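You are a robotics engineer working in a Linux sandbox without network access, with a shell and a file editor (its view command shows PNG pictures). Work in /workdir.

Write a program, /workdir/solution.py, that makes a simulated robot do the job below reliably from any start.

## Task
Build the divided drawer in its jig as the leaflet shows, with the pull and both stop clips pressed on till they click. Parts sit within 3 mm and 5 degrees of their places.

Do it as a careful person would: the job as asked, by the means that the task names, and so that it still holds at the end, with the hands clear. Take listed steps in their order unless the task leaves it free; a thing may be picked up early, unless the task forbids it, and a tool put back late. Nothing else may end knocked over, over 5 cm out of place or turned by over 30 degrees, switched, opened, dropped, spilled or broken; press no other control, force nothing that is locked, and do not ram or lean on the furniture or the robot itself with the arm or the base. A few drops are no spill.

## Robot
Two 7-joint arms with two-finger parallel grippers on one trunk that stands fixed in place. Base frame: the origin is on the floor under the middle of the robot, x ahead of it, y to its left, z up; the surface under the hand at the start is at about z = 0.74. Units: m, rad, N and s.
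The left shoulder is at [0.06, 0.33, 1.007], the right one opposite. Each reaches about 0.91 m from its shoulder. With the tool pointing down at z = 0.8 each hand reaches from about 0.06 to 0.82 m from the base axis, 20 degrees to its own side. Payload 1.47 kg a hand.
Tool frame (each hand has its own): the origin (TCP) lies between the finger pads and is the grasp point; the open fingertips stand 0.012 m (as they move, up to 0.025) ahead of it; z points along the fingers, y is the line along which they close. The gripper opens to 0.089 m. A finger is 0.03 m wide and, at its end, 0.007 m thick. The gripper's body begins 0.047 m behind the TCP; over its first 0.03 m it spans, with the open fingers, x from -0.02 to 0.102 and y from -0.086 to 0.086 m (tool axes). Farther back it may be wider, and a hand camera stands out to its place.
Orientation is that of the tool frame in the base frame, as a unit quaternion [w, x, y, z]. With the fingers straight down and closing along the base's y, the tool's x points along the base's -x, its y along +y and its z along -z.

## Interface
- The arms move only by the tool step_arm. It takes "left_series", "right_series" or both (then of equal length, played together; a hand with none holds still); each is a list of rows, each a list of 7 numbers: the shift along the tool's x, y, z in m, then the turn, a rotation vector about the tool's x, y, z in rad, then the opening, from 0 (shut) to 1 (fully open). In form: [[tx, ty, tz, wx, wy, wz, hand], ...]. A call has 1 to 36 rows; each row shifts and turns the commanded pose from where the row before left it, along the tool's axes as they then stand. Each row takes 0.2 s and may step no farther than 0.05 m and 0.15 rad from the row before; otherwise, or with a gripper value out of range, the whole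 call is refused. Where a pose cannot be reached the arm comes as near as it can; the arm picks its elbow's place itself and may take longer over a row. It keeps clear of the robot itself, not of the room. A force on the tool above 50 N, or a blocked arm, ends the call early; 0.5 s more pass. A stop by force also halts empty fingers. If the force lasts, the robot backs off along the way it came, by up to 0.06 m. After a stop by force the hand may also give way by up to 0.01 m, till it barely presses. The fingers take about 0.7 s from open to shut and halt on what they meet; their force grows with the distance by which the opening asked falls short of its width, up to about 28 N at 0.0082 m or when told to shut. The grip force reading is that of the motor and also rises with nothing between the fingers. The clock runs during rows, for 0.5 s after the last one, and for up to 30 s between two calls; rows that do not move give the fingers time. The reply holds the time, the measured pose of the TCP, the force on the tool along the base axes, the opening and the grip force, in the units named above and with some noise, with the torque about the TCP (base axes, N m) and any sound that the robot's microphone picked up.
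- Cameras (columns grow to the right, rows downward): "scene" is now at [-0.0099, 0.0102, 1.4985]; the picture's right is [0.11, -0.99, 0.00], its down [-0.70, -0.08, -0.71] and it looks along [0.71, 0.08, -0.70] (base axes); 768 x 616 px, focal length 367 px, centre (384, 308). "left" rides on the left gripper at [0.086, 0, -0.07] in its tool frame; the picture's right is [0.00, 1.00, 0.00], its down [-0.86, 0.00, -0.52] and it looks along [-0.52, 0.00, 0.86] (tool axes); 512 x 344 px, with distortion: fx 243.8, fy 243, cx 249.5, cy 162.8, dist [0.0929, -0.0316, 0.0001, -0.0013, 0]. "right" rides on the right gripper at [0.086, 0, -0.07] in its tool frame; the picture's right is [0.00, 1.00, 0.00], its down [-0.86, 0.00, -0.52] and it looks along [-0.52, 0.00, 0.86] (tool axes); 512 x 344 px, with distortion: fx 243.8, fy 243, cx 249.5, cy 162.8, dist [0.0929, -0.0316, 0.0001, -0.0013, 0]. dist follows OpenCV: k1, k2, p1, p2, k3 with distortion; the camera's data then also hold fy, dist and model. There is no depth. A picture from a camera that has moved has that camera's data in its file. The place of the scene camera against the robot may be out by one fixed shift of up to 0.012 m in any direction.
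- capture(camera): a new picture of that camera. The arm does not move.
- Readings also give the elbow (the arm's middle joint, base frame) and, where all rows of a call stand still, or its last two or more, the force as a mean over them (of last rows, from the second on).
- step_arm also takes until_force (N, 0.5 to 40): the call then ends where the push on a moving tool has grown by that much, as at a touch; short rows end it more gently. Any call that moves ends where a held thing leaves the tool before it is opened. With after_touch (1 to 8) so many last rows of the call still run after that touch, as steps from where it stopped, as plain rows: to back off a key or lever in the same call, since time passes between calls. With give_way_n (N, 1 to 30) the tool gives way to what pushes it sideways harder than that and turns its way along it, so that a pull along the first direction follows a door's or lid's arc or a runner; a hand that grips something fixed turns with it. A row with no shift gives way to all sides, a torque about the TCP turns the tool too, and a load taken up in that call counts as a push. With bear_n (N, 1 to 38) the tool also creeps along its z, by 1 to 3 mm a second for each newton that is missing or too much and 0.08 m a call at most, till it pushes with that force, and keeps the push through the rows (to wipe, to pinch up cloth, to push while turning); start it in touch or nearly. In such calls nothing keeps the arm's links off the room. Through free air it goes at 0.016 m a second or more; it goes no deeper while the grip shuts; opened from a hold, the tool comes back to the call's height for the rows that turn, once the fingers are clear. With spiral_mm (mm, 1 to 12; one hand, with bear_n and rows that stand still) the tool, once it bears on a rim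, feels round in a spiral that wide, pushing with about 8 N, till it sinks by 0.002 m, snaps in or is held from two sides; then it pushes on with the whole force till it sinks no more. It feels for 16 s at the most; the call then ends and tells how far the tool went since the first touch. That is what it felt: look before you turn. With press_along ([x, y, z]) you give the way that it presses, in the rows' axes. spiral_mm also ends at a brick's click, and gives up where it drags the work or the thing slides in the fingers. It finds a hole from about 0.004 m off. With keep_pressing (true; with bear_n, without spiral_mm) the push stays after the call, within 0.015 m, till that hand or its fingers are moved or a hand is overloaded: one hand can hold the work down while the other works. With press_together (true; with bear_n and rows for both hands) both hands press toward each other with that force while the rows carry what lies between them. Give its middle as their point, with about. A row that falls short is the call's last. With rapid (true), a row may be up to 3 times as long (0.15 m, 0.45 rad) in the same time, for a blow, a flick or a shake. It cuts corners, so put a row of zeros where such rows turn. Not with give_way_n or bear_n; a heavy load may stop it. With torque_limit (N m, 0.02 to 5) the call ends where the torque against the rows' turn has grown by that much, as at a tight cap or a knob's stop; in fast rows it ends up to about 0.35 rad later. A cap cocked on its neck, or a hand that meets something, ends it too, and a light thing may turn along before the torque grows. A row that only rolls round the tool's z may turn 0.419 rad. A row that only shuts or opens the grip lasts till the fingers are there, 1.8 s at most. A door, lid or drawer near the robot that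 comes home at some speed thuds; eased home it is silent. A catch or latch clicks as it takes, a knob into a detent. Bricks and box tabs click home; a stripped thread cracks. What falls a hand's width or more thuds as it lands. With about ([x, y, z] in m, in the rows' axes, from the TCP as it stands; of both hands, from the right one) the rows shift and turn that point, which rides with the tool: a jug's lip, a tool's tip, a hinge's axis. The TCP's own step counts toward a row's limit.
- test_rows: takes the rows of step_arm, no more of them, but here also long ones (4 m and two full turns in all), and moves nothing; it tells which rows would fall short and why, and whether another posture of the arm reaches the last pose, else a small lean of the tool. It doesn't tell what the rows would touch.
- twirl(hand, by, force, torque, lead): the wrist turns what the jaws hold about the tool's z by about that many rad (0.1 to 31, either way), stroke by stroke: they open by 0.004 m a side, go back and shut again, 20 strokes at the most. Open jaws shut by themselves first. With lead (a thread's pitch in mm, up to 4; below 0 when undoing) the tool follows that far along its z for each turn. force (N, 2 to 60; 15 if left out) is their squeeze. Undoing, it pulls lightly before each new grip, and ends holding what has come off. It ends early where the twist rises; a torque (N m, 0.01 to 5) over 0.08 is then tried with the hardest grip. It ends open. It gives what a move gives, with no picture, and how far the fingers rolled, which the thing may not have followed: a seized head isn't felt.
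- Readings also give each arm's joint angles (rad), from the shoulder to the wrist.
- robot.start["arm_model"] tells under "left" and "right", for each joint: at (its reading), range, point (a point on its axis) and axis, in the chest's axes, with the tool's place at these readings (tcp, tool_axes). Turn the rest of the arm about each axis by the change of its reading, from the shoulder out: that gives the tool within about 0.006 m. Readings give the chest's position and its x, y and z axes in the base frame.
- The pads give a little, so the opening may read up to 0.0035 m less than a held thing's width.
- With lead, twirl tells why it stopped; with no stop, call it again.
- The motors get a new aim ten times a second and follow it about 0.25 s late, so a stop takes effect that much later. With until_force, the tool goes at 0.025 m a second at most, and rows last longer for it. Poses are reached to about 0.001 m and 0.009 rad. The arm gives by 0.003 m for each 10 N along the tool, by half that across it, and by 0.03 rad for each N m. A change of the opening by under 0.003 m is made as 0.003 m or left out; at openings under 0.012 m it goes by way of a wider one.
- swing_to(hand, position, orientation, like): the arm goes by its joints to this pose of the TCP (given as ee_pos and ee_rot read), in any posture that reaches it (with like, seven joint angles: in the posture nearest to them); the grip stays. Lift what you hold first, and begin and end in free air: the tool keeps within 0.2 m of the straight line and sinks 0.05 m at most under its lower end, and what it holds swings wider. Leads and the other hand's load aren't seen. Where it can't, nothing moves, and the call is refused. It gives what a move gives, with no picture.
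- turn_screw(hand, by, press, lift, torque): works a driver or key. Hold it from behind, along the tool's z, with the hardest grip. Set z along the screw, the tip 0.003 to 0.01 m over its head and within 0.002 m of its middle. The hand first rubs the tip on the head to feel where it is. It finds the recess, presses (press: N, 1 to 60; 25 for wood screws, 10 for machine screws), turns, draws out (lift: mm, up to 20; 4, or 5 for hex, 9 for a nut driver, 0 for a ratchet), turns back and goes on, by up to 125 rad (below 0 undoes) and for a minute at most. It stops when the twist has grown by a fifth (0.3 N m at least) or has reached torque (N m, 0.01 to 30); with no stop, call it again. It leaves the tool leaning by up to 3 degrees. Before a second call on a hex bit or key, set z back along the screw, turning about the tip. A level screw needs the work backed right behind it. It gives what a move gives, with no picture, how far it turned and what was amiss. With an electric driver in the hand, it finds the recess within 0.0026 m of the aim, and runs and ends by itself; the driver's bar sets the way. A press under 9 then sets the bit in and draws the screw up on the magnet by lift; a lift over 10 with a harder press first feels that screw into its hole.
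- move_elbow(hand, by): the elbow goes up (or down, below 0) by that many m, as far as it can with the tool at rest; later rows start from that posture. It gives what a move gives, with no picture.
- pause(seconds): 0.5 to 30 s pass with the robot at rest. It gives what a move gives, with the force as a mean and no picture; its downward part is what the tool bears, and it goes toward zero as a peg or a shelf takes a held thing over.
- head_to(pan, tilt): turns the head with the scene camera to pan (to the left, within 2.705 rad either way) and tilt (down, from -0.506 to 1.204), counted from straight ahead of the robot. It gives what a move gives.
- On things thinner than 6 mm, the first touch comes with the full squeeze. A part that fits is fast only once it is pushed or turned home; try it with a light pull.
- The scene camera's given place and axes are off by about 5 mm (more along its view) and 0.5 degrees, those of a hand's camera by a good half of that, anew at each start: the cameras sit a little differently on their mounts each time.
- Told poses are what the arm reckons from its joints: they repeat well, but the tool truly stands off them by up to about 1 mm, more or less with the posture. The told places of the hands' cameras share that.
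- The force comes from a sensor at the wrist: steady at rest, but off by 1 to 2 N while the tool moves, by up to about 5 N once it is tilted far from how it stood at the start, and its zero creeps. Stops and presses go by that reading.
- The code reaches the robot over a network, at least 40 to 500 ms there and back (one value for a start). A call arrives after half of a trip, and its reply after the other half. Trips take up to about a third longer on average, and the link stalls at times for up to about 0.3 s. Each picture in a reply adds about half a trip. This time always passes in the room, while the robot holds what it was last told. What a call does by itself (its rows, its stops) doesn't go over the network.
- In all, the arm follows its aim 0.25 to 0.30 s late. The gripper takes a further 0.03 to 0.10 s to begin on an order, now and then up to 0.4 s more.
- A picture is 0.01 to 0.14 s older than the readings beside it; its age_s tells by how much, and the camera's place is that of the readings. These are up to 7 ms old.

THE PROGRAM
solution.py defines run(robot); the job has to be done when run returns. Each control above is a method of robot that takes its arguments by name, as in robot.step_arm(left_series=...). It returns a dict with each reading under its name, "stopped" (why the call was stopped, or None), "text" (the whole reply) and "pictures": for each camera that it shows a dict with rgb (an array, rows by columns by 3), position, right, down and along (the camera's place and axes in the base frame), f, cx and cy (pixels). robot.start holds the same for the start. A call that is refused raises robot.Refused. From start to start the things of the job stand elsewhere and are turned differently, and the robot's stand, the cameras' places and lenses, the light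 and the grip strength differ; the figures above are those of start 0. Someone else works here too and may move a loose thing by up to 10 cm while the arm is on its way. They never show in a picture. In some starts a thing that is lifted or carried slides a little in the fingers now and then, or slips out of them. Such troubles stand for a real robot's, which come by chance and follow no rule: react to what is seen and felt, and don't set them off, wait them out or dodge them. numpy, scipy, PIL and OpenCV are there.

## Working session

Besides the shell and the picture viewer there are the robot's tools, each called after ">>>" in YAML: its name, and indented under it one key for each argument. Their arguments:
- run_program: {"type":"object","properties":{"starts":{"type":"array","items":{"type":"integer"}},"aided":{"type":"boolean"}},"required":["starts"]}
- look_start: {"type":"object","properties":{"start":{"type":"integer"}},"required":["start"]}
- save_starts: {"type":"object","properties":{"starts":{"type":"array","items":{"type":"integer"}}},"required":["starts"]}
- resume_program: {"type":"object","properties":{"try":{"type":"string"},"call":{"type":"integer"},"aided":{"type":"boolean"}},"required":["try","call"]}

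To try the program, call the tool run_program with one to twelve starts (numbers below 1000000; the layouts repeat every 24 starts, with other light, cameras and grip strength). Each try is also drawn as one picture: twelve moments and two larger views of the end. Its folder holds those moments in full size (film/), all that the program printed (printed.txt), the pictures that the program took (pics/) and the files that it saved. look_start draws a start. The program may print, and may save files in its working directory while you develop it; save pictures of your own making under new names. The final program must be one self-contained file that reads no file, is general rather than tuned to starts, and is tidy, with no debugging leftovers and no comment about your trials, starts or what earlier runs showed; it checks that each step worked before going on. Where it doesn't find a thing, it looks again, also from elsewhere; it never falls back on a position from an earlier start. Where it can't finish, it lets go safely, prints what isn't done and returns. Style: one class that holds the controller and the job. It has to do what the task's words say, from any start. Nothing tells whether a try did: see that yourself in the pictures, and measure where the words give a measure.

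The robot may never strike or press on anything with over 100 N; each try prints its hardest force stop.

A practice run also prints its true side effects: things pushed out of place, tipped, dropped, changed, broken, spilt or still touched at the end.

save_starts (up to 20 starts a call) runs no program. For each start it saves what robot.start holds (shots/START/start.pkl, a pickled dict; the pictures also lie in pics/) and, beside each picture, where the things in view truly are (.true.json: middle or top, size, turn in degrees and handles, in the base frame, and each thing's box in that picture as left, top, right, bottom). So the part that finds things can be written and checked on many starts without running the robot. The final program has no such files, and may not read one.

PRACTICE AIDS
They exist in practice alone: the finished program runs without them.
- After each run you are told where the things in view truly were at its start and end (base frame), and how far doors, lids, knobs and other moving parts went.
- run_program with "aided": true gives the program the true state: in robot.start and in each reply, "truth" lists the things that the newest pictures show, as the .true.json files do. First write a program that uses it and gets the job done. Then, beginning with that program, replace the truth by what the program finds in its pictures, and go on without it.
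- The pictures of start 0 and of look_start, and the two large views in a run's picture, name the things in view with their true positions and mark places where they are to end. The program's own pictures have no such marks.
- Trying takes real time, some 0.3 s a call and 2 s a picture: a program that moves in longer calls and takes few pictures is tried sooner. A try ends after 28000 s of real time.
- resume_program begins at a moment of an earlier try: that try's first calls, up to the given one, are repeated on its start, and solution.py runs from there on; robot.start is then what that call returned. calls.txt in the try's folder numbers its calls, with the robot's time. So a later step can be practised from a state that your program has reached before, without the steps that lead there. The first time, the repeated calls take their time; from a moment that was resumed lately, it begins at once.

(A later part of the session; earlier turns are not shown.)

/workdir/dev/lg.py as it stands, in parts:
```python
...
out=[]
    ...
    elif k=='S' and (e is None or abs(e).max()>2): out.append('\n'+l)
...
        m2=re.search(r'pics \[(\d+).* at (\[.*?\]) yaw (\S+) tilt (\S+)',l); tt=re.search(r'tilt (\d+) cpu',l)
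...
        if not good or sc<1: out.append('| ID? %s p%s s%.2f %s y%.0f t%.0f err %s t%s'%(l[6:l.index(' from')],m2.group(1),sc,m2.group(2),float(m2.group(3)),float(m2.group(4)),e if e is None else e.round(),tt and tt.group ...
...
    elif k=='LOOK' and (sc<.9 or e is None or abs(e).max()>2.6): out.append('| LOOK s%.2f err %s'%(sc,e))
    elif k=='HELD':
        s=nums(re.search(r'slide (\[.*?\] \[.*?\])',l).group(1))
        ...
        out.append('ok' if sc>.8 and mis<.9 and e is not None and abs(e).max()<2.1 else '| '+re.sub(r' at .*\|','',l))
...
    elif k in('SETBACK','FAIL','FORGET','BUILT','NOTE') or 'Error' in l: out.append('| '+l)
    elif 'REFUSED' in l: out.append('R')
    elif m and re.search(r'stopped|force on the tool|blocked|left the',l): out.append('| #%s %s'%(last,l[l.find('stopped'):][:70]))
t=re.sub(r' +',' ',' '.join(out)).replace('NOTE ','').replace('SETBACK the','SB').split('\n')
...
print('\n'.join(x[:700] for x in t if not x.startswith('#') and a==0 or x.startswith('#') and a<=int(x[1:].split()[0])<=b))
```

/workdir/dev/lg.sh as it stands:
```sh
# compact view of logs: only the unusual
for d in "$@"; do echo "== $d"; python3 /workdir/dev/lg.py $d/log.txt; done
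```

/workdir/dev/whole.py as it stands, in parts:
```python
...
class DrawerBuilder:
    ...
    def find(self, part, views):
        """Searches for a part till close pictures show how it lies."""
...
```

```bash
cd /workdir; python3 - <<'E'
import re
p='/workdir/dev/lg.py'; s=open(p).read()
s=s.replace("elif k=='IDENT' and (e is None or abs(e).max()>2 or sc<1.2 or any('MOVE' in o or '#' in o for o in out)): out.append('\\n  '+l)",
"""elif k=='IDENT':
        m2=re.search(r'pics \\[(\\d+).* at (\\[.*?\\]) yaw (\\S+) tilt (\\S+)',l); tt=re.search(r'tilt (\\d+) cpu',l)
        good=e is not None and abs(e).max()<2.6 and tt and abs(float(m2.group(4))-float(tt.group(1)))<4
        if not good or sc<1: out.append('| ID? %s p%s s%.2f %s y%.0f t%.0f err %s t%s'%(l[6:l.index(' from')],m2.group(1),sc,m2.group(2),float(m2.group(3)),float(m2.group(4)),e if e is None else e.round(),tt and tt.group(1)))
        elif any('#' in o for o in out): out.append('| id p%s %s y%.0f t%.0f'%(m2.group(1),m2.group(2),float(m2.group(3)),float(m2.group(4))))""")
s=s.replace("out.append('| '+l)\n    elif k=='HELD'","out.append('| LOOK s%.2f err %s'%(sc,e))\n    elif k=='HELD'")
s=s.replace("    elif k in('SETBACK'","    elif k=='FORGET': out.append('F:'+l.split()[-1] if l.split()[-1] not in('put_down','advance','seat','look_at') else '') if 'review' not in l else out.append('| '+l)\n    elif k=='SETBACK' and 'slipped' in l and 'NOTE' in out[-1]: pass\n    elif k in('SETBACK'")
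s=s.replace("r'thud|stopped|force on the tool|blocked|left the'","r'stopped|force on the tool|blocked|left the'").replace("l[-60:]","l[l.find('stopped'):][:70]")
s=s.replace("print(' '.join(out))","""t=re.sub(r' +',' ',' '.join(out)).replace('NOTE ','').replace('SETBACK the','SB').split('\\n')
a,b=(int(x) for x in sys.argv[2:4]) if len(sys.argv)>2 else (0,10**6)
print('\\n'.join(x[:700] for x in t if not x.startswith('#') and a==0 or x.startswith('#') and a<=int(x[1:].split()[0])<=b))""")
open(p,'w').write(s)
E
python3 dev/lg.py runs/019_start0/log.txt
```

```text
SURVEY jig [610.2 78.9 740] 0.0 t272 
#108 back L0 | dropped back at [-11 363 139] | FORGET near long divider by review | ID? back p38 s1.00 [698 430 779] y-177 t136 err [-1. -4. -3.] t122 | id p41 [593 334 765] y175 t89 
#142 back PASS left lean44 w16 off61>0 | LOOK s0.81 err [ 1.2 -4.4 -2.3] 
#148 back PASS left lean64 w16 off141>0 | LOOK s0.96 err [ 6.8 3.2 -2.3] | LOOK s0.28 err None | SB back is not where it was | id p49 [697 425 776] y-177 t122 
#170 back L-5o88>-5w66@-190,247 tilt122>122>90 | id p55 [419 236 773] y90 t180 
#201 back PASS left lean0 w16 off-30>1 
#242 back L0 . ok 
#271 front L0 . ok 
#313 left side L20 | HELD slide [-1.9 0 5.2] [0 1.5 -0] err [ 1.4 -0.6 1.4] tilt 1 ok 
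#344 right side R0 . ok 
#374 right short divider R0 . ok 
#405 left short divider L0>0w8@-170,-250 | LOOK s1.47 err [ 0.3 2.7 -0. ] 
#429 left short divider L0 . ok 
#462 far long divider L0 | HELD slide [0 -0 4] [0 1 0] err [0.2 0.5 0.9] tilt 0 ok 
#493 near long divider PASS left lean0 w42 off-30>42 | LOOK s1.68 err [1.5 3. 1.1] | LOOK s1.62 err [1.5 2.9 1.1] 
#530 near long divider R0 | HELD slide [0 0 2] [0 -1.5 0] err [ 0.1 -1.2 2.3] tilt 0 ok 
#565 green bin R30 . ok 
#595 yellow bin R10 | dropped yellow bin at [-68 -410 127] | id p129 [597 -287 762] y44 t0 
#620 yellow bin R10 . ok 
#648 blue bin R30>30w50@-170,-247 
#672 blue bin R0 . ok 
#702 pull R0 | dropped pull at [-180 -124 113] | id p151 [462 -7 747] y-4 t0 
#735 pull R0 | LOOK s0.65 err [-0.1 0.6 -0. ] . ok 
#775 left clip R59>-40w24@-179,-270 tilt119>20>0 | id p163 [424 -179 754] y30 t0 
#810 left clip L0 . ok 
#855 right clip L-34>65w24@-200,-246 tilt119>20>0 | id p175 [410 -182 754] y1 t0 
#891 right clip R10 | #904 stopped in row 5 (right hand): the held thing left the tool; the comma | SB right clip slipped out of the fingers | ID? right clip p182 s0.27 [475 -6 776] y99 t155 err [ 3. 26. -21.] t100 | id p187 [478 21 753] y-172 t98 
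#933 right clip R-23>-15w23@-200,-268 tilt98>90>90 | id p193 [410 -193 752] y-88 t90 
#968 right clip L-25>65w23@-217,-280 tilt90>0>0 | LOOK s0.96 err [-1.1 3.2 0.4] | LOOK s0.88 err [-1.1 3.6 0.4] R R R R R 
#1010 right clip L10 | LOOK s-0.19 err None | SB right clip is not where it was | ID? right clip p201 s0.15 [707 -10 815] y90 t0 err [ 1. 179. -0.] t0 R | SB right clip is nowhere to be seen | FAIL SKIP right clip ok ok ok | SEATED right side score 0.71 mis 0.16 truth-est [0.8 1.1 -0.2] yaw 180.0 tilt 0 t2250 ok ok ok ok ok ok | FAIL NOT SEATED blue bin score 2.92 mis 0.94 at [672 -9 776] yaw 90.0 tilt 0.0 | truth-est [-0.4 -0.2 0.3] yaw 90.0 tilt 0 t2250 F:check_drawer ok ok | id p237 [671 -10 776] y90 t0 ok ok ok | SEATED right side score 0.71 mis 0.16 truth-est [0.8 1.1 -0.2] yaw 180.0 tilt 0 t2325 ok ok ok ok ok ok | FAIL NOT SEATED blue bin score 2.93 mis 0.93 at [672 -9 776] yaw 90.0 t
```

```bash
cd /workdir && python3 dev/lg.py runs/019_start20/log.txt | cut -c1-420 | head -75
```

```text
SURVEY jig [560.8 30 740] -0.0 t287 
#112 back L0 | dropped back at [-10 365 139] | ID? back p38 s0.82 [727 283 759] y102 t93 err [ 5. 7. -11.] t90 
#137 back PASS left lean4 w68 off-30>42 | LOOK s1.57 err [ -3.7 5.7 -10.5] 
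#144 back PASS left lean4 w68 off-30>42 | LOOK s1.24 err [-2.5 -0.6 -9.5] | LOOK s0.96 err [-2.6 -0.7 -9.5] F:close_on | SB grasp on the back failed | id p46 [710 286 748] y99 t90 
#173 back PASS left lean0 w68 off-30>42 
#215 back L0 . ok 
#253 front L0 | dropped front at [-9 414 139] | id p64 [579 450 770] y-19 t89 
#278 front PASS left lean0 w68 off-30>42 
#320 front L0 . . ok 
#379 left side R10 | dropped left side at [-1 -268 136] | id p83 [552 -141 765] y-178 t43 
#406 left side L0>0w42@-167,-218 tilt43>43>90 | ID? left side p89 s0.88 [399 -186 759] y120 t2 err [-4. -3. 11.] t0 
#440 left side L2 | LOOK s0.85 err [ -5.3 -12.9 11.5] | LOOK s0.54 err [ -5.3 -12.8 11.5] | HELD slide [0 0 1.5] [-0 0 -0] err [ 8.7 0.1 13.6] tilt 1 | HELD slide [-0 -0 0] [-0 0 -0] err [ 4.2 -0.4 16.9] tilt 20 | HELD slide [-0 0 -0] [0 -0 0] err [ 3.9 -0.2 17.7] tilt 20 | HELD slide [-0 0 0] [-0 0 0] err [ 4.3 -0.2 16.7] tilt 20 | HELD slide [0 0 0] [0 0 0] err [ 4.2 -0.4 18.5] tilt 20 | HELD slide [0 0 0] [0 -0 -0
#690 left side L12>-10w12@-180,-35 tilt22>0>0 
#714 left side L0 . ok 
#743 right side R0 . ok 
#775 right short divider R0 . ok 
#804 left short divider L0 . ok 
#833 far long divider L0 | LOOK s1.63 err [-15. 0.1 0. ] | LOOK s1.63 err [-14.9 0.2 0. ] | HELD slide [-0 0 -0] [-0 0 -0] err [ 0. 15.6 -0.3] tilt 0 | HELD slide [0 0 0] [-0 -0 0] err [-0.3 15.2 -0.1] tilt 1 | HELD slide [0 0 0] [-0 0 0] err [ 0. 15.4 0.7] tilt 0 | HELD slide [-0.2 -0 8.5] [0 -4.5 -0] err [ 0.3 12.4 12.5] tilt 11 | HELD slide [-0.3 -0 3.5] [0 -2.5 -0] err [ 0.5 11.4 17. ] tilt 12 | HELD slide [0 0 0
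#1200 far long divider R0 | LOOK s1.87 err [ -1.6 -13.1 -0. ] | LOOK s1.91 err [ -1.5 -13.1 -0. ] | HELD slide [-0 0 0] [0 -0 0] err [ -0.5 -13.2 -0.2] tilt 0 | HELD slide [0 -0 -0] [-0 -0 0] err [ -0.1 -13.1 -0.3] tilt 1 | HELD slide [-0 -0 0] [0 0 0] err [ 0.1 -13.6 0. ] tilt 0 | HELD slide [-0 0 7.5] [0 0.5 -0] err [ 0.3 -11. 11.7] tilt 13 | HELD slide [0 -0 0] [-0 0 -0] err [ -0.4 -11. 11.6] tilt 13 | HELD slide 
#1543 far long divider R0 | LOOK s1.94 err [ -0.9 -15. 0. ] | LOOK s1.88 err [ -0.8 -14.9 0. ] | HELD slide [-0 0 0] [-0 0 0] err [ 0.2 -14.5 0. ] tilt 0 | HELD slide [-0 -0 2.5] [0 -0.5 -0] err [ -0.5 -15.1 3.1] tilt 0 | HELD slide [-0 -0 0] [0 5 -0.1] err [ 0.2 -11.3 6.9] tilt 12 | HELD slide [0 -0 0.5] [0 3.5 0] err [ -0.2 -10.2 7.8] tilt 13 | HELD slide [-0 -0 -0] [-0 4.5 -0] err [-0.6 -8.3 9. ] tilt 13 | HELD sl
#1711 near long divider L0 | LOOK s1.53 err [-8.9 0.2 -0. ] | LOOK s1.52 err [-8.9 0.2 -0. ] | HELD slide [-0 -0 0] [-0 0 0] err [-0.2 8.8 0.1] tilt 0 | HELD slide [0 0 -0] [0 0 -0] err [ 0.1 8.4 -0.1] tilt 1 | HELD slide [0 0 0] [0 -0 -0] err [-0.3 8.5 0. ] tilt 1 | HELD slide [-0 -0 0] [-0 -0 0] err [0.2 8.7 0.2] tilt 1 | HELD slide [-0 0 0] [0 0 0] err [ 0.8 8.9 -0.3] tilt 0 | HELD slide [0.1 0 11.5] [0 -4 0] err 
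#2060 near long divider R0 | LOOK s1.97 err [-1.4 4.3 0. ] | LOOK s1.94 err [-1.3 3.6 0. ] | HELD slide [-0 0 0] [-0 -2 0] err [0.1 2.3 0.2] tilt 0 ok 
#2104 green bin R10 . ok 
#2132 yellow bin R20 . ok 
#2164 blue bin R30 | dropped blue bin at [322 -345 127] | id p226 [762 -197 762] y-1 t0 
#2197 blue bin R20 . ok 
#2229 pull R0 | dropped pull at [-167 -396 113] | id p239 [525 -157 759] y-44 t150 
#2259 pull R32>-30w50@-170,-254 tilt150>90>90 | id p245 [382 -229 761] y120 t90 
#2296 pull L-40>50w50@-186,-250 tilt90>0>0 R R R R R F:close_on | SB grasp on the pull failed | id p251 [382 -229 761] y120 t90 
#2339 pull L-40>50w50@-186,-250 tilt90>0>0 R R R R R F:close_on | SB grasp on the pull failed | id p257 [382 -229 761] y120 t90 
#2382 pull L-40>50w50@-186,-250 tilt90>0>0 R R R R R F:close_on | SB grasp on the pull failed | id p263 [382 -229 761] y120 t90 
#2425 pull L-40>50w50@-186,-250 tilt90>0>0 R R R R R F:close_on | SB grasp on the pull failed | FAIL SKIP pull 
#2457 left clip R0>0w24@-192,-270 tilt119>119>119 | dropped left clip at [99 -439 115] | id p272 [507 -348 750] y151 t119 
#2482 left clip R-34>65w24@-190,-294 tilt119>20>0 
#2487 left clip R-35>65w24@-190,-296 tilt120>20>0 | id p280 [372 -252 750] y3 t119 
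#2520 left clip R59>-40w24@-179,-290 tilt119>20>0 | id p286 [435 -306 750] y-138 t119 
#2551 left clip L59>-40w24@-210,-259 tilt119>20>0 | ID? left clip p292 s1.24 [375 -231 760] y-142 t56 err [-0. -1. 3.] t55 
#2585 left clip L31>-25w23@-194,-272 tilt56>0>0 | LOOK s1.11 err [-0.8 -0.4 2.9] | LOOK s1.44 err [-0.7 -0.4 2.9] F:close_on | SB grasp on the left clip failed | ID? left clip p298 s1.35 [375 -232 760] y-141 t56 err [-1. 0. 3.] t51 
#2610 left clip L30>-25w23@-194,-272 tilt55>0>0 | LOOK s1.22 err [-0.6 0.6 2.7] | LOOK s1.36 err [-0.6 0.5 2.7] F:close_on | SB grasp on the left clip failed | ID? left clip p304 s1.29 [374 -232 760] y-142 t56 err [-0. 0. 3.] t49 
#2635 left clip L31>-25w23@-194,-272 tilt56>0>0 | LOOK s1.26 err [-0.7 0.4 2.8] | LOOK s1.50 err [-0.5 0.5 2.8] F:close_on | SB grasp on the left clip failed | ID? left clip p310 s1.30 [374 -232 760] y-142 t55 err [-0. 0. 3.] t50 
#2661 left clip L30>-25w23@-194,-272 tilt55>0>0 F:close_on | SB grasp on the left clip failed | FAIL SKIP left clip 
#2677 right clip R54>-40w24@-180,-288 tilt119>25>0 | id p319 [373 -236 758] y78 t89 
#2710 right clip R-47>65w24@-190,-299 tilt89>20>0 F:close_on | SB grasp on the right clip failed | id p325 [365 -222 757] y70 t89 
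#2734 right clip R-47>65w24@-190,-299 tilt89>20>0 | LOOK s1.87 err [-0. -2.8 2.6] | LOOK s1.42 err [ 0.1 -2.7 2.6] F:close_on | SB grasp on the right clip failed | ID? right clip p331 s1.50 [367 -205 757] y68 t88 err [-1. -0. 3.] t89 
#2759 right clip R-48>65w24@-190,-299 tilt88>20>0 | LOOK s1.69 err [-0.6 -2.6 3. ] 
#2765 right clip L42>0w23@-194,-264 tilt88>90>90 | LOOK s1.86 err [0.6 1.3 3.3] | LOOK s1.42 err [0.8 1.3 3.3] F:close_on | SB grasp on the right clip failed | ID? right clip p339 s1.52 [372 -217 757] y55 t102 err [-1. 0. 3.] t103 
#2794 right clip L-43>15w23@-196,-260 tilt102>90>90 | LOOK s1.71 err [0.7 2.1 3.1] | LOOK s1.51 err [0.7 2.1 3.1] F:close_on | SB grasp on the right clip failed | FAIL SKIP right clip ok ok ok | SEATED right side score 0.65 mis 0.37 truth-est [0.3 0 -0.2] yaw 180.0 tilt 0 t6066 ok ok ok ok ok ok | FAIL NOT SEATED blue bin score 2.63 mis 1.06 at [623 -58 776] yaw 90.0 tilt 0.0 | truth-est [1.1 -0.2 0.3] yaw 90.0 tilt 
#2840 blue bin L0 . ok ok ok ok | SEATED right side score 0.58 mis 0.54 truth-est [0.3 0 -0.2] yaw 180.0 tilt 0 t6192 ok ok ok ok ok ok | SEATED blue bin score 2.79 mis 0.90 truth-est [0.1 -1.2 0.3] yaw 90.0 tilt 0 t6192 | BUILT t6192
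```

```bash
cd /workdir; ls; wc -l src/*; cat dev/build.py; cat src/a0_head* src/a1_init*
```

```text
dev
pics
runs
shots
solution.py
src
src_016
start0
   171 src/a0_head.py
    48 src/a1_init.py
   104 src/b_shape.py
    61 src/c_arm.py
   152 src/d_move.py
   360 src/e_plan.py
   109 src/f_view.py
   155 src/g_fit.py
   115 src/h_survey.py
   242 src/i_find.py
   202 src/m_job.py
   119 src/n_job.py
  1838 total
import glob,sys
def source(): return ''.join(open(f).read() for f in sorted(glob.glob('/workdir/src/*.py')))
def load():
    g={'__name__':'drawer'}; src=source(); open('/workdir/dev/whole.py','w').write(src); exec(compile(src,'/workdir/dev/whole.py','exec'),g); return g
"""Builds the divided drawer in its jig, with two arms, three cameras and the sense of touch.

Poses are 4 x 4 matrices in the base frame and lengths are metres, except in the tables of boxes,
which are in millimetres. A part's frame has its origin in the middle of its foot, x along its
length and z up. The jig's frame lies on the bench under the middle of the drawer, x to the back.
"""
import itertools
from contextlib import suppress

import cv2
import numpy as np
from numpy.linalg import inv, norm
from scipy import ndimage
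from scipy.spatial import cKDTree
from scipy.spatial.transform import Rotation

MM = 0.001
HANDS = ("left", "right")
BENCH = 0.74
FULL_OPENING = 0.0888
PARTITION = 0.004
TURN_STEP = np.radians(0.5)
MATCH = 0.65

# Boxes are (x from, x to, y from, y to, z from, z to) and count for both signs of x.
# A shape is its solid boxes less its hollow ones.
WALL = [(0, 150, -8, 8, 0, 68)]
WALL_SLOTS = [(39.1, 47.9, 0, 8, 0, 68), (129.3, 138.7, 4, 8, 0, 68), (128.3, 139.7, 0, 4, 0, 68)]
SHAPES = {
    "bottom": ([(0, 105, -150, 150, 0, 7), (0, 89, -150, 150, 0, 13.5)], []),
    "felt": ([(0, 87.3, -126.6, 126.6, 13.6, 13.7)], []),
    "front": (WALL, WALL_SLOTS + [(0, 25.5, -8, 8, 65, 68)]),
    "back": (WALL, WALL_SLOTS + [(76.5, 101.5, -8, 8, 65, 68)]),
    "side": ([(0, 89, -6, 6, 0, 61), (89, 92.7, -4.4, 4.4, 0, 61), (92.7, 96.5, -5.3, 5.3, 0, 61)],
             [(27.1, 35.9, 1.2, 6, 0, 61)]),
    "short divider": ([(0, 96, -4, 4, 0, 42)], [(26.75, 36.25, -4, 4, 20, 42)]),
    "long divider": ([(0, 132, -4, 4, 0, 42)], [(38.75, 48.25, -4, 4, 0, 22)]),
    "bin": ([(0, 37.7, -24.8, 24.8, 3, 44), (0, 35.5, -22.5, 22.5, 0, 3)], [(2, 35.5, -22.5, 22.5, 3, 44)]),
    "pull": ([(0, 25, -21, 21, 0, 14)], [(0, 25, 1.5, 18, 0, 11), (0, 25, -18, -1.5, 0, 11)]),
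    "clip": ([(0, 12, -11.5, 11.5, 0, 14), (0, 12, -4, 4, 14, 28)], [(0, 12, -8.5, 8.5, 0, 11)]),
    "jig": ([(0, 121, -166, 166, 0, 5), (56, 121, 151, 166, 0, 21), (56, 121, -166, -151, 0, 21),
             (106, 121, 81, 166, 0, 21), (106, 121, -166, -81, 0, 21)], []),
    "rack": ([(0, 65, -24, 24, -4, 0), (45, 65, -24, 24, 0, 18.5)], []),
    "sheet": ([(0, 210, 0, 0.1, 0, 300)], []),
    "leaflet": ([(0, 215, -5, 12, 0, 310)], []),
    "bench": ([(0, 2000, -2000, 2000, -500, 0)], []),
    "trunk": ([(0, 50, -80, 20, 0, 850), (255, 405, -15, 135, 0, 330)], []),
}
PANELS = ("front", "back", "side", "short divider", "long divider")
PRESS_POINTS = {"pull": (0, 9.75, 14), "clip": (0, 0, 28)}
PULL_SEAMS = (-1.5, -18.3)
# Roll and pitch (degrees) at which parts can lie on the bench, the upright way first.
BOX_RESTS = ((0, 0), (90, 0), (-90, 0), (180, 0), (0, 90), (0, -90))
RESTS = {"bin": BOX_RESTS, "pull": BOX_RESTS, "clip": ((0, 0), (119, 0), (-119, 0), (0, 90), (0, -90)),
         **dict.fromkeys(PANELS, BOX_RESTS[:3])}
SYMMETRIC = ("short divider", "long divider", "bin", "clip")

# The leaflet's steps: name, shape, colour, place in the jig (mm, mm, mm, degrees), and how far
# the part has to go down (mm) from where it first meets the others.
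STEPS = [
    ("back", "back", "pale", (97, 0, 7, 90), 14),
    ("front", "front", "white", (-97, 0, 7, -90), 14),
    ("left side", "side", "pale", (0, 134, 13.7, 180), 61.3),
    ("right side", "side", "pale", (0, -134, 13.7, 0), 61.3),
    ("right short divider", "short divider", "brown", (0, -43.5, 13.7, 0), 61.3),
    ("left short divider", "short divider", "brown", (0, 43.5, 13.7, 0), 61.3),
    ("far long divider", "long divider", "brown", (31.5, 0, 13.7, 90), 61.3),
    ("near long divider", "long divider", "brown", (-31.5, 0, 13.7, 90), 61.3),
    ("green bin", "bin", "green", (62.2, 87.7, 13.7, 90), 61.3),
    ("yellow bin", "bin", "yellow", (62.2, 0, 13.7, 90), 61.3),
    ("blue bin", "bin", "blue", (62.2, -87.7, 13.7, 90), 61.3),
    ("pull", "pull", "white", (-106.75, 0, 61, -90), 14),
    ("left clip", "clip", "orange", (97, 89, 61, 90), 14),
    ("right clip", "clip", "orange", (97, -89, 61, 90), 14),
]

# Colours against the bench's, as logarithms: red over green, blue over green and brightness; the direction
# (degrees) in which the first two vary most; and how much they vary along it, across it and in brightness.
COLOURS = {
    "bench": (0, 0, -0.03, 115, 0.03, 0.012, 0.16),
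    "beech": (0.1, -0.12, -0.5, 115, 0.055, 0.025, 0.32),
    "pale": (0.06, -0.16, -0.17, 117, 0.12, 0.018, 0.27),
    "white": (-0.04, 0.105, -0.1, 120, 0.04, 0.014, 0.25),
    "brown": (0.23, -0.18, -0.67, 123, 0.11, 0.03, 0.33),
    "felt": (-0.12, 0.07, -0.3, 110, 0.03, 0.018, 0.18),
    "green": (-0.46, -0.31, -0.75, 30, 0.17, 0.09, 0.45),
    "yellow": (0.15, -0.95, -0.32, 96, 0.35, 0.07, 0.3),
    "blue": (-0.42, 0.45, -0.63, 139, 0.17, 0.06, 0.42),
    "orange": (0.36, -0.62, -0.13, 118, 0.24, 0.06, 0.22),
    "finger": (0.03, -0.03, -1.25, 120, 0.06, 0.03, 0.3),
}

# The outline of a finger as its camera sees it: edges from the middle of the pad's end, anticlockwise.
FINGER_EDGES = [((7.05, 14, -27), (7.05, 14, -12)), ((15.15, 7.03, -17), (15.15, 7.03, -3)),
                ((14.7, 6.3, -1.2), (14.7, 2.7, -1.2)), ((11, 0.13, -0.57), (-11, 0.13, -0.57)),
                ((-15.4, 0.15, -5), (-15.4, 0.15, -28))]

# What lies behind the fingers, in the tool's frame: palm, body, wrist, plug, camera and its stalk.
HAND_BODY = [(-25, 35, -55, 55, -60, -44), (-41, 41, -55, 55, -150, -58), (-41, 41, -41, 41, -240, -150),
             (-60, -40, -21, 21, -121, -77), (69, 113, -24, 24, -100, -63), (40, 70, -12, 12, -135, -85)]


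def shift(x=0.0, y=0.0, z=0.0):
    pose = np.eye(4)
    pose[:3, 3] = x, y, z
    return pose


def twist(vector):
    pose = np.eye(4)
    pose[:3, :3] = cv2.Rodrigues(np.asarray(vector, float))[0]
    return pose


def turn(axis, degrees):
    return twist(np.eye(3)["xyz".index(axis)] * np.radians(degrees))


def rotation_vector(pose):
    return Rotation.from_matrix(pose[:3, :3]).as_rotvec()


def carry(pose, points):
    return points @ np.swapaxes(pose[..., :3, :3], -1, -2) + pose[..., None, :3, 3]


def unit(vectors):
    return vectors / (norm(vectors, axis=-1, keepdims=True) + 1e-12)


def nudges(frame, steps):
    """Motions by these steps (a shift and a rotation vector each) along and about a frame's axes."""
    poses = np.tile(np.eye(4), (len(steps), 1, 1))
    poses[:, :3, :3], poses[:, :3, 3] = Rotation.from_rotvec(steps[:, 3:]).as_matrix(), steps[:, :3]
    return frame @ poses @ inv(frame)


def spread(x, y, z, roll=0.0, pitch=0.0, yaw=0.0):
    """How far a pose may be off, from millimetres and degrees."""
    return np.r_[np.array([x, y, z]) * MM, np.radians([roll, pitch, yaw])] + 1e-7


def heading(pose):
    return np.degrees(np.arctan2(pose[1, 0], pose[0, 0]))


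def tilt(pose):
    return np.degrees(np.arccos(np.clip(pose[2, 2], -1, 1)))


def attitude(pose):
    """Roll and pitch in degrees."""
    return np.degrees(np.arctan2(pose[2, 1], pose[2, 2])), -np.degrees(np.arcsin(np.clip(pose[2, 0], -1, 1)))


def other_hand(hand):
    return HANDS[hand == "left"]


class Record:
    """A few named values."""

    def __init__(self, **values):
        vars(self).update(values)


class Setback(Exception):
    """A step did not work; the message says how."""


class DrawerBuilder:
    """The controller of both arms, and the job."""

    def __init__(self, robot):
        self.robot = robot
        self.now = robot.start
        self.arms = {hand: self.read_arm(hand) for hand in HANDS}
        self.aim = {hand: self.tool(hand) for hand in HANDS}
        self.opening = {hand: self.width(hand) for hand in HANDS}
        self.mounts = {camera: np.eye(4) for camera in HANDS + ("scene",)}
        self.cameras = {hand: inv(self.aim[hand]) @ self.camera_pose(robot.start["pictures"][hand]) for hand in HANDS}
        self.shapes = {kind: self.make_shape(*boxes) for kind, boxes in SHAPES.items()}
        self.shapes["pull"].edges = np.vstack([self.shapes["pull"].edges,
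                                               np.array([[(-25, y, 14), (25, y, 14)] for y in PULL_SEAMS]) * MM])
        self.skins = {}
        self.clicks = 0
        self.bare = np.array([(x, y, 0.1) for x in np.arange(0.45, 0.8, 0.02) for y in np.arange(-0.55, 0.55, 0.02)])
        self.balance = {}
        self.chance = np.random.default_rng(0)
        self.jig = self.overview = None
        self.fixtures = []
        self.bench = self.add_fixture("bench", shift(z=BENCH))
        self.add_fixture("trunk", shift(z=BENCH) @ turn("z", -90))
        self.parts = [Record(name=name, kind=kind, colour=colour, drop=drop * MM, pose=None, hand=None, grip=None,
                             grasp=None, seen=None, stood=None, edges=None, planned=None,
                             place=shift(x * MM, y * MM, z * MM) @ turn("z", yaw), clicked=False, done=False)
                      for name, kind, colour, (x, y, z, yaw), drop in STEPS]

    def add_fixture(self, kind, pose):
        self.fixtures.append(Record(name=kind, kind=kind, pose=pose, hand=None))
        return self.fixtures[-1]

    # ------------------------------------------------------------------ readings

    def tool(self, hand):
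        w, x, y, z = self.now[hand + "_ee_rot"]
        pose = shift(*self.now[hand + "_ee_pos"])
        pose[:3, :3] = Rotation.from_quat([x, y, z, w]).as_matrix()
        return pose

    def joints(self, hand):
        return np.array(self.now[hand + "_joint angles"])

    def force(self, hand):
        return np.array(self.now[hand + "_ft_force"])

    def width(self, hand):
        return self.now[hand + "_grip_width"]
```

```bash
cd /workdir; cat src/b_shape* src/c_arm* src/d_move*
```

```text
    # ------------------------------------------------------------------ shapes and room

    @staticmethod
    def box_skin(boxes, spacing):
        """Points all over the faces of boxes."""
        points = []
        for box in boxes:
            lines = [np.linspace(a, b, int((b - a) / spacing) + 2) for a, b in box.reshape(3, 2)]
            grid = np.stack(np.meshgrid(*lines, indexing="ij"), -1).reshape(-1, 3)
            points.append(grid[((grid == box[0::2]) | (grid == box[1::2])).any(1)])
        return np.vstack(points)

    def make_shape(self, solid, hollow):
        """The boxes that fill a shape, points on its skin, and the ends of its edges."""
        solid, hollow = ([np.array(box) * MM for a, b, *rest in boxes for box in ((a, b, *rest), (-b, -a, *rest))]
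                         for boxes in (solid, hollow))
        cuts = [np.unique([box[2 * k:2 * k + 2] for box in solid + hollow]) for k in range(3)]
        middles = np.stack(np.meshgrid(*[(c[1:] + c[:-1]) / 2 for c in cuts], indexing="ij"), -1)
        filled = np.zeros(middles.shape[:3], bool)
        for boxes, value in ((solid, True), (hollow, False)):
            for box in boxes:
                filled[((middles > box[0::2]) & (middles < box[1::2])).all(-1)] = value
        cells = []
        for j, k in np.ndindex(filled.shape[1:]):
            for run, in ndimage.find_objects(ndimage.label(filled[:, j, k])[0]):
                cells.append([*cuts[0][[run.start, run.stop]], *cuts[1][j:j + 2], *cuts[2][k:k + 2]])
        edges = []
        for axis in range(3):
            first, second = (axis + 1) % 3, (axis + 2) % 3
            padded = np.pad(filled.transpose(axis, first, second), ((0, 0), (1, 1), (1, 1))).astype(int)
            count = padded[:, 1:, 1:] + padded[:, :-1, 1:] + padded[:, 1:, :-1] + padded[:, :-1, :-1]
            for j, k in np.ndindex(count.shape[1:]):
                for run, in ndimage.find_objects(ndimage.label(count[:, j, k] % 2)[0]):
                    edges.append([np.roll([end, cuts[first][j], cuts[second][k]], axis)
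                                  for end in cuts[axis][[run.start, run.stop]]])
        shape = self.block(np.array(cells))
        shape.skin, shape.edges = self.box_skin(shape.cells, max(0.014, shape.size.max() / 25)), np.array(edges)
        return shape

    @staticmethod
    def block(cells):
        low, high = cells[:, 0::2].min(0), cells[:, 1::2].max(0)
        return Record(cells=cells, size=high - low, middle=(low + high) / 2)

    @staticmethod
    def fingertip(opening):
        """How far the fingertips stand ahead of the TCP."""
        return np.sqrt(0.055 ** 2 - (opening / 2 - 0.009) ** 2) - 0.0299

    def finger_boxes(self, opening):
        tip, half = self.fingertip(opening) / MM, opening / 2 / MM
        boxes = [(-15.6, 15.6, half, half + 7, tip - 38, tip), (-9.5, 9.5, half, half + 13, tip - 40, tip - 9),
                 (-10, 10, half, half + 19, tip - 60, tip - 37), (-10, 10, half, half + 33, -45, -25),
                 (-12, 12, 10, min(half + 52, 87), -60, -32)]
        return np.array([box for a, b, c, d, e, f in boxes for box in ((a, b, c, d, e, f), (a, b, -d, -c, e, f))]) * MM

    def hand_skin(self, opening):
        key = round(opening / MM)
        if key not in self.skins:
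            self.skins[key] = np.vstack([self.box_skin(self.finger_boxes(key * MM), 0.008),
                                         self.box_skin(np.array(HAND_BODY) * MM, 0.014)])
        return self.skins[key]

    def things(self, but=None):
        """All that stands on the bench, as far as it is known."""
        return [thing for thing in self.fixtures + self.parts
                if thing.pose is not None and thing.hand is None and thing is not but]

    def obstacles(self, hand):
        """All that a hand has to keep off: the things on the bench, the other hand and its load."""
        other = other_hand(hand)
        self.shapes[other] = self.block(np.vstack([self.finger_boxes(self.width(other)), np.array(HAND_BODY) * MM]))
        load = [Record(kind=part.kind, pose=self.tool(other) @ part.grip) for part in self.parts if part.hand == other]
        return self.things() + load + [Record(kind=other, pose=self.tool(other))]

    def middle(self, thing, pose=None):
        return carry(thing.pose if pose is None else pose, self.shapes[thing.kind].middle[None])[0]

    def clearance(self, kind, pose, things):
        return self.gaps(carry(pose, self.shapes[kind].skin), things).min()

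    def gaps(self, points, things, reach=0.06):
        """Each point's distance from the nearest of the things, up to reach."""
        gaps = np.full(len(points), reach)
        middle, extent = (points.max(0) + points.min(0)) / 2, np.ptp(points, axis=0) / 2
        for thing in things:
            shape, spin, origin = self.shapes[thing.kind], thing.pose[:3, :3], thing.pose[:3, 3]
            half = shape.size / 2 + reach
            if (np.abs((middle - origin) @ spin - shape.middle) > half + extent @ np.abs(spin)).any():
                continue
            local = (points - origin) @ spin
            near = (np.abs(local - shape.middle) < half).all(1)
            if near.any():
                outside = np.maximum(shape.cells[:, 0::2] - local[near, None], local[near, None] - shape.cells[:, 1::2])
                gaps[near] = np.minimum(gaps[near], norm(np.maximum(outside, 0), axis=2).min(1))
        return gaps

    def is_clear(self, hand, joints, tool, points, things, margin):
        """Whether the forearm, and these points that ride with the tool, keep off the things."""
        pivots = self.forward(hand, joints)[1]
        arm = np.vstack([np.linspace(pivots[3], pivots[4], 8), pivots[6]])
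        return (self.gaps(carry(tool, points), things, margin).min() >= margin
                and self.gaps(arm, [thing for thing in things if thing.kind != "trunk"], 0.06).min() >= 0.06)

    # ------------------------------------------------------------------ kinematics

    def read_arm(self, hand):
        start = self.robot.start
        model = start["arm_model"][hand]
        chest = shift(*start["chest position"])
        chest[:3, :3] = np.transpose(start["chest axes"])
        tool = shift(*model["tcp"])
        tool[:3, :3] = Rotation.from_matrix(np.transpose(model["tool_axes"])).as_matrix()
        tool = chest @ tool
        points, axes = carry(chest, np.array(model["point"])), np.array(model["axis"]) @ chest[:3, :3].T
        wrist = carry(inv(tool), points)[4]
        return Record(at=np.array(model["at"]), limits=np.transpose(model["range"]) + [[0.09], [-0.09]], tool=tool,
                      points=points, axes=axes / norm(axes, axis=1, keepdims=True), shoulder=points[0],
                      length=-wrist[2], offset=norm(wrist[:2]),
                      span=norm(points[3] - points[0]) + norm(points[4] - points[3]) - 0.011)

    def forward(self, hand, joints):
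        """The tool's pose, and a point on each joint's axis and its direction."""
        arm = self.arms[hand]
        spin, offset, points, axes = np.eye(3), np.zeros(3), np.empty((7, 3)), np.empty((7, 3))
        for k in range(7):
            points[k], axes[k] = spin @ arm.points[k] + offset, spin @ arm.axes[k]
            spin = spin @ cv2.Rodrigues(arm.axes[k] * (joints[k] - arm.at[k]))[0]
            offset = points[k] - spin @ arm.points[k]
        whole = shift(*offset)
        whole[:3, :3] = spin
        return whole @ arm.tool, points, axes

    def slack(self, hand, tool):
        """How much farther the arm could comfortably stretch."""
        arm = self.arms[hand]
        flange = tool[:3, 3] - arm.length * tool[:3, 2] - arm.shoulder
        ahead = flange @ tool[:3, 2]
        return arm.span - np.hypot(ahead, norm(flange - ahead * tool[:3, 2]) - arm.offset)

    def solve(self, hand, tool, seed=None):
        """Joint angles for a pose with the elbow as upright as may be, or None."""
        arm = self.arms[hand]
        low, high = arm.limits
        if self.slack(hand, tool) < -0.003:
            return None
        if seed is None:
            flange = tool[:3, 3] - arm.length * tool[:3, 2] - arm.shoulder
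            seed = np.array([-np.arctan2(flange[1], flange[0]), 0.3, 0, 1.5, 0, 1, 0])
            rest = inv(self.forward(hand, seed)[0]) @ tool
            seed[6] = -np.arctan2(rest[1, 0] - rest[0, 1], rest[0, 0] + rest[1, 1])
        joints = np.clip(seed, low, high)
        for _ in range(60):
            now, points, axes = self.forward(hand, joints)
            error = np.r_[tool[:3, 3] - now[:3, 3], 0.3 * rotation_vector(tool @ inv(now)), -0.003 * joints[2]]
            slopes = np.vstack([np.cross(axes, now[:3, 3] - points).T, 0.3 * axes.T, 0.003 * np.eye(7)[2]])
            for _ in range(2):
                step = np.linalg.solve(slopes.T @ slopes + 1e-5 * np.eye(7), slopes.T @ error)
                slopes[:, ((joints <= low) & (step < 0)) | ((joints >= high) & (step > 0))] = 0
            joints = np.clip(joints + step / max(1, np.abs(step).max() / 0.3), low, high)
            if np.abs(step).max() < 0.002:
                break
        easy = abs(joints[2]) < 0.9 and abs(joints[4]) < 2.2 and -1.4 < joints[5] < 2.4
        return joints if easy and norm(error[:6]) < MM else None

    # ------------------------------------------------------------------ motion

    def held(self, hand):
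        return next((part for part in self.parts if part.hand == hand), None)

    def load(self, hand):
        """Points on the hand and on what it holds, in the tool's frame."""
        part = self.held(hand)
        points = self.hand_skin(self.width(hand))
        return points if part is None else np.vstack([points, carry(part.grip, self.shapes[part.kind].skin)])

    def holds(self, hand, grasp):
        return max(grasp.least - 0.0035, grasp.least / 2) < self.width(hand) < grasp.width + 0.0035

    def heed(self, hand, reply):
        """Takes in the reply to a move, and returns why it stopped early, if it did."""
        self.now = reply
        self.clicks += any(sound in str(reply.get("heard")) for sound in ("snap", "click"))
        if reply["stopped"]:
            self.aim[hand] = self.tool(hand)
        for part in self.parts:
            if part.hand and self.opening[part.hand] == 0 and self.width(part.hand) < part.grasp.least / 2:
                part.seen = self.tool(part.hand) @ part.grip
                part.hand = part.pose = None
                raise Setback(f"the {part.name} slipped out of the fingers")
        return reply["stopped"]

    def follow(self, hand, poses, pace, rest=0, **options):
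        """Moves the tool in straight lines through poses, then waits `rest` rows. Returns why it stopped, if it did."""
        grip, rows = min(self.opening[hand] / FULL_OPENING, 1.0), []
        for start, end in zip([self.aim[hand]] + poses, poses):
            way, spin = (end - start)[:3, 3], rotation_vector(inv(start) @ end)
            count = max(1, int(np.ceil(max(norm(way) / pace, norm(spin) / 0.1) - 1e-6)))
            rows += [np.r_[way @ (start @ twist(spin * k / count))[:3, :3] / count, spin / count, grip].tolist()
                     for k in range(count)]
        rows += [[0.0] * 6 + [grip]] * rest
        for first in range(0, len(rows), 36):
            if self.heed(hand, self.robot.step_arm(**{hand + "_series": rows[first:first + 36]}, **options)):
                return self.now["stopped"]
        self.aim[hand] = poses[-1]
        return None

    def glide(self, hand, pose=None, opening=None, pace=0.015, **options):
        if opening is not None:
            self.opening[hand] = opening
        return self.follow(hand, [self.aim[hand] if pose is None else pose], pace, **options)

    def lift(self, hand, height, **options):
        return self.glide(hand, shift(z=height) @ self.aim[hand], **options)

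    def settle(self, hand, pose):
        """Brings the measured pose as near to this one as the arm's steps allow."""
        self.glide(hand, pose, rest=2)
        for _ in range(3):
            tool = self.tool(hand)
            way = np.round(0.92 * (pose - tool)[:3, 3] / MM) * MM
            spin = np.round(0.92 * rotation_vector(pose @ inv(tool)) / TURN_STEP) * TURN_STEP
            if not (way.any() or spin.any()):
                break
            aim = twist(spin) @ self.aim[hand]
            aim[:3, 3] = self.aim[hand][:3, 3] + way
            self.glide(hand, aim, rest=2)

    def route(self, hand, start, end, points, things, splits=2):
        """Postures to swing through from one posture to another, clear of all things, or None."""
        path = np.linspace(start, end, int(np.abs(end - start).max() / 0.06) + 3)
        tools = np.array([self.forward(hand, joints)[0] for joints in path])
        places = tools[:, :3, 3]
        astray = norm(places - np.linspace(places[0], places[-1], len(path)), axis=1).max()
        sag = places[[0, -1], 2].min() - places[:, 2].min()
        margin = np.clip(min(self.gaps(carry(tool, points), things).min() for tool in tools[[0, -1]]) - 0.003, MM, 0.02)
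        if astray < 0.25 and sag < 0.07 and all(
                self.is_clear(hand, joints, tool, points, things, margin) for joints, tool in zip(path, tools)):
            return [end] if astray < 0.15 and sag < 0.035 else list(np.linspace(start, end, 4)[1:])
        inward = (self.arms[hand].shoulder - places.mean(0)) * [1, 1, 0]
        for up, back, share in itertools.product((0.02, 0.08, 0.16), (0.03, 0.1), (0.5, 0, 1)) if splits else ():
            k = round(share * (len(path) - 1))
            middle = shift(*inward / norm(inward) * back) @ tools[k]
            middle[2, 3] = places[[0, k, -1], 2].max() + up
            between = self.solve(hand, middle, path[k])
            if between is not None and self.is_clear(hand, between, middle, points, things, 0.025):
                first = self.route(hand, start, between, points, things, splits - 1)
                second = first and self.route(hand, between, end, points, things, splits - 1)
                if second:
                    return first + second
        return None

    def swing(self, hand, pose, seed=None):
        """Takes the tool to a pose in free air, by the joints."""
        end = self.solve(hand, pose, seed)
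        if end is None:
            raise Setback(f"the {hand} arm does not reach that far")
        route = self.route(hand, self.joints(hand), end, self.load(hand), self.obstacles(hand))
        if route is None:
            self.heed(hand, self.robot.move_elbow(hand=hand, by=0.15))
            route = self.route(hand, self.joints(hand), end, self.load(hand), self.obstacles(hand))
        if route is None:
            raise Setback(f"the {hand} arm finds no free way")
        for joints in route:
            goal = pose if joints is route[-1] else self.forward(hand, joints)[0]
            if self.held(hand) and self.carry_leg(hand, joints, goal) or self.swing_leg(hand, joints, goal):
                raise Setback(f"the {hand} arm was stopped on its way")

    def carry_leg(self, hand, joints, pose):
        """Covers a swing's way in rows, which is gentler on a load."""
        path = np.linspace(self.joints(hand), joints, 40)
        tools = [self.forward(hand, between)[0] for between in path]
        steps = [max(norm((b - a)[:3, 3]) / 0.025, norm(rotation_vector(inv(a) @ b)) / 0.1) for a, b in zip(tools, tools[1:])]
        count = int(np.ceil(1.1 * sum(steps)))
        shares = np.interp(np.linspace(0, sum(steps), count + 1)[1:-1], np.cumsum([0] + steps), np.linspace(0, 1, 40))
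        return self.follow(hand, [self.forward(hand, path[0] + share * (joints - path[0]))[0] for share in shares] + [pose], 0.03)

    def swing_leg(self, hand, joints, pose):
        """One swing; while it is refused, the same way is covered piece by piece in straight lines."""
        if np.abs(self.joints(hand) - joints).max() < 0.4 and norm((self.tool(hand) - pose)[:3, 3]) < 0.004:
            return self.glide(hand, pose) if self.aim[hand] is not pose else None
        x, y, z, w = Rotation.from_matrix(pose[:3, :3]).as_quat().tolist()
        for between in np.linspace(self.joints(hand), joints, 6)[1:]:
            try:
                reply = self.robot.swing_to(hand=hand, position=pose[:3, 3].tolist(), orientation=[w, x, y, z],
                                            like=joints.tolist())
            except self.robot.Refused:
                if self.glide(hand, self.forward(hand, between)[0], pace=0.025):
                    return self.now["stopped"]
            else:
                self.aim[hand] = pose
                return self.heed(hand, reply)
        return self.glide(hand, pose)

    def rise(self, hand):
        top = self.overhead(hand, self.aim[hand], self.load(hand))
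        if norm((top - self.aim[hand])[:3, 3]) > 0.004:
            self.glide(hand, top)

    def travel(self, hand, pose, seed=None, opening=None):
        """Up, across and down to a pose, with the other arm out of the way."""
        self.park(other_hand(hand))
        near = norm((pose - self.aim[hand])[:3, 3]) < 0.02 and norm(rotation_vector(inv(pose) @ self.aim[hand])) < 0.25
        if not near:
            self.rise(hand)
            self.swing(hand, self.overhead(hand, pose, self.load(hand)), seed)
        if self.glide(hand, pose, opening, rest=1):
            raise Setback(f"the {hand} arm was stopped on its way down")

    def park(self, hand):
        """Draws an arm back beside its shoulder, out of the other's way and out of the head's view."""
        side = 1 if hand == "left" else -1
        pose = shift(*self.arms[hand].shoulder + [0.14, 0.22 * side, 0.045]) @ turn("z", 20 * side) @ turn("x", 180)
        if norm((pose - self.aim[hand])[:3, 3]) > 0.01:
            self.rise(hand)
            self.swing(hand, pose)
```

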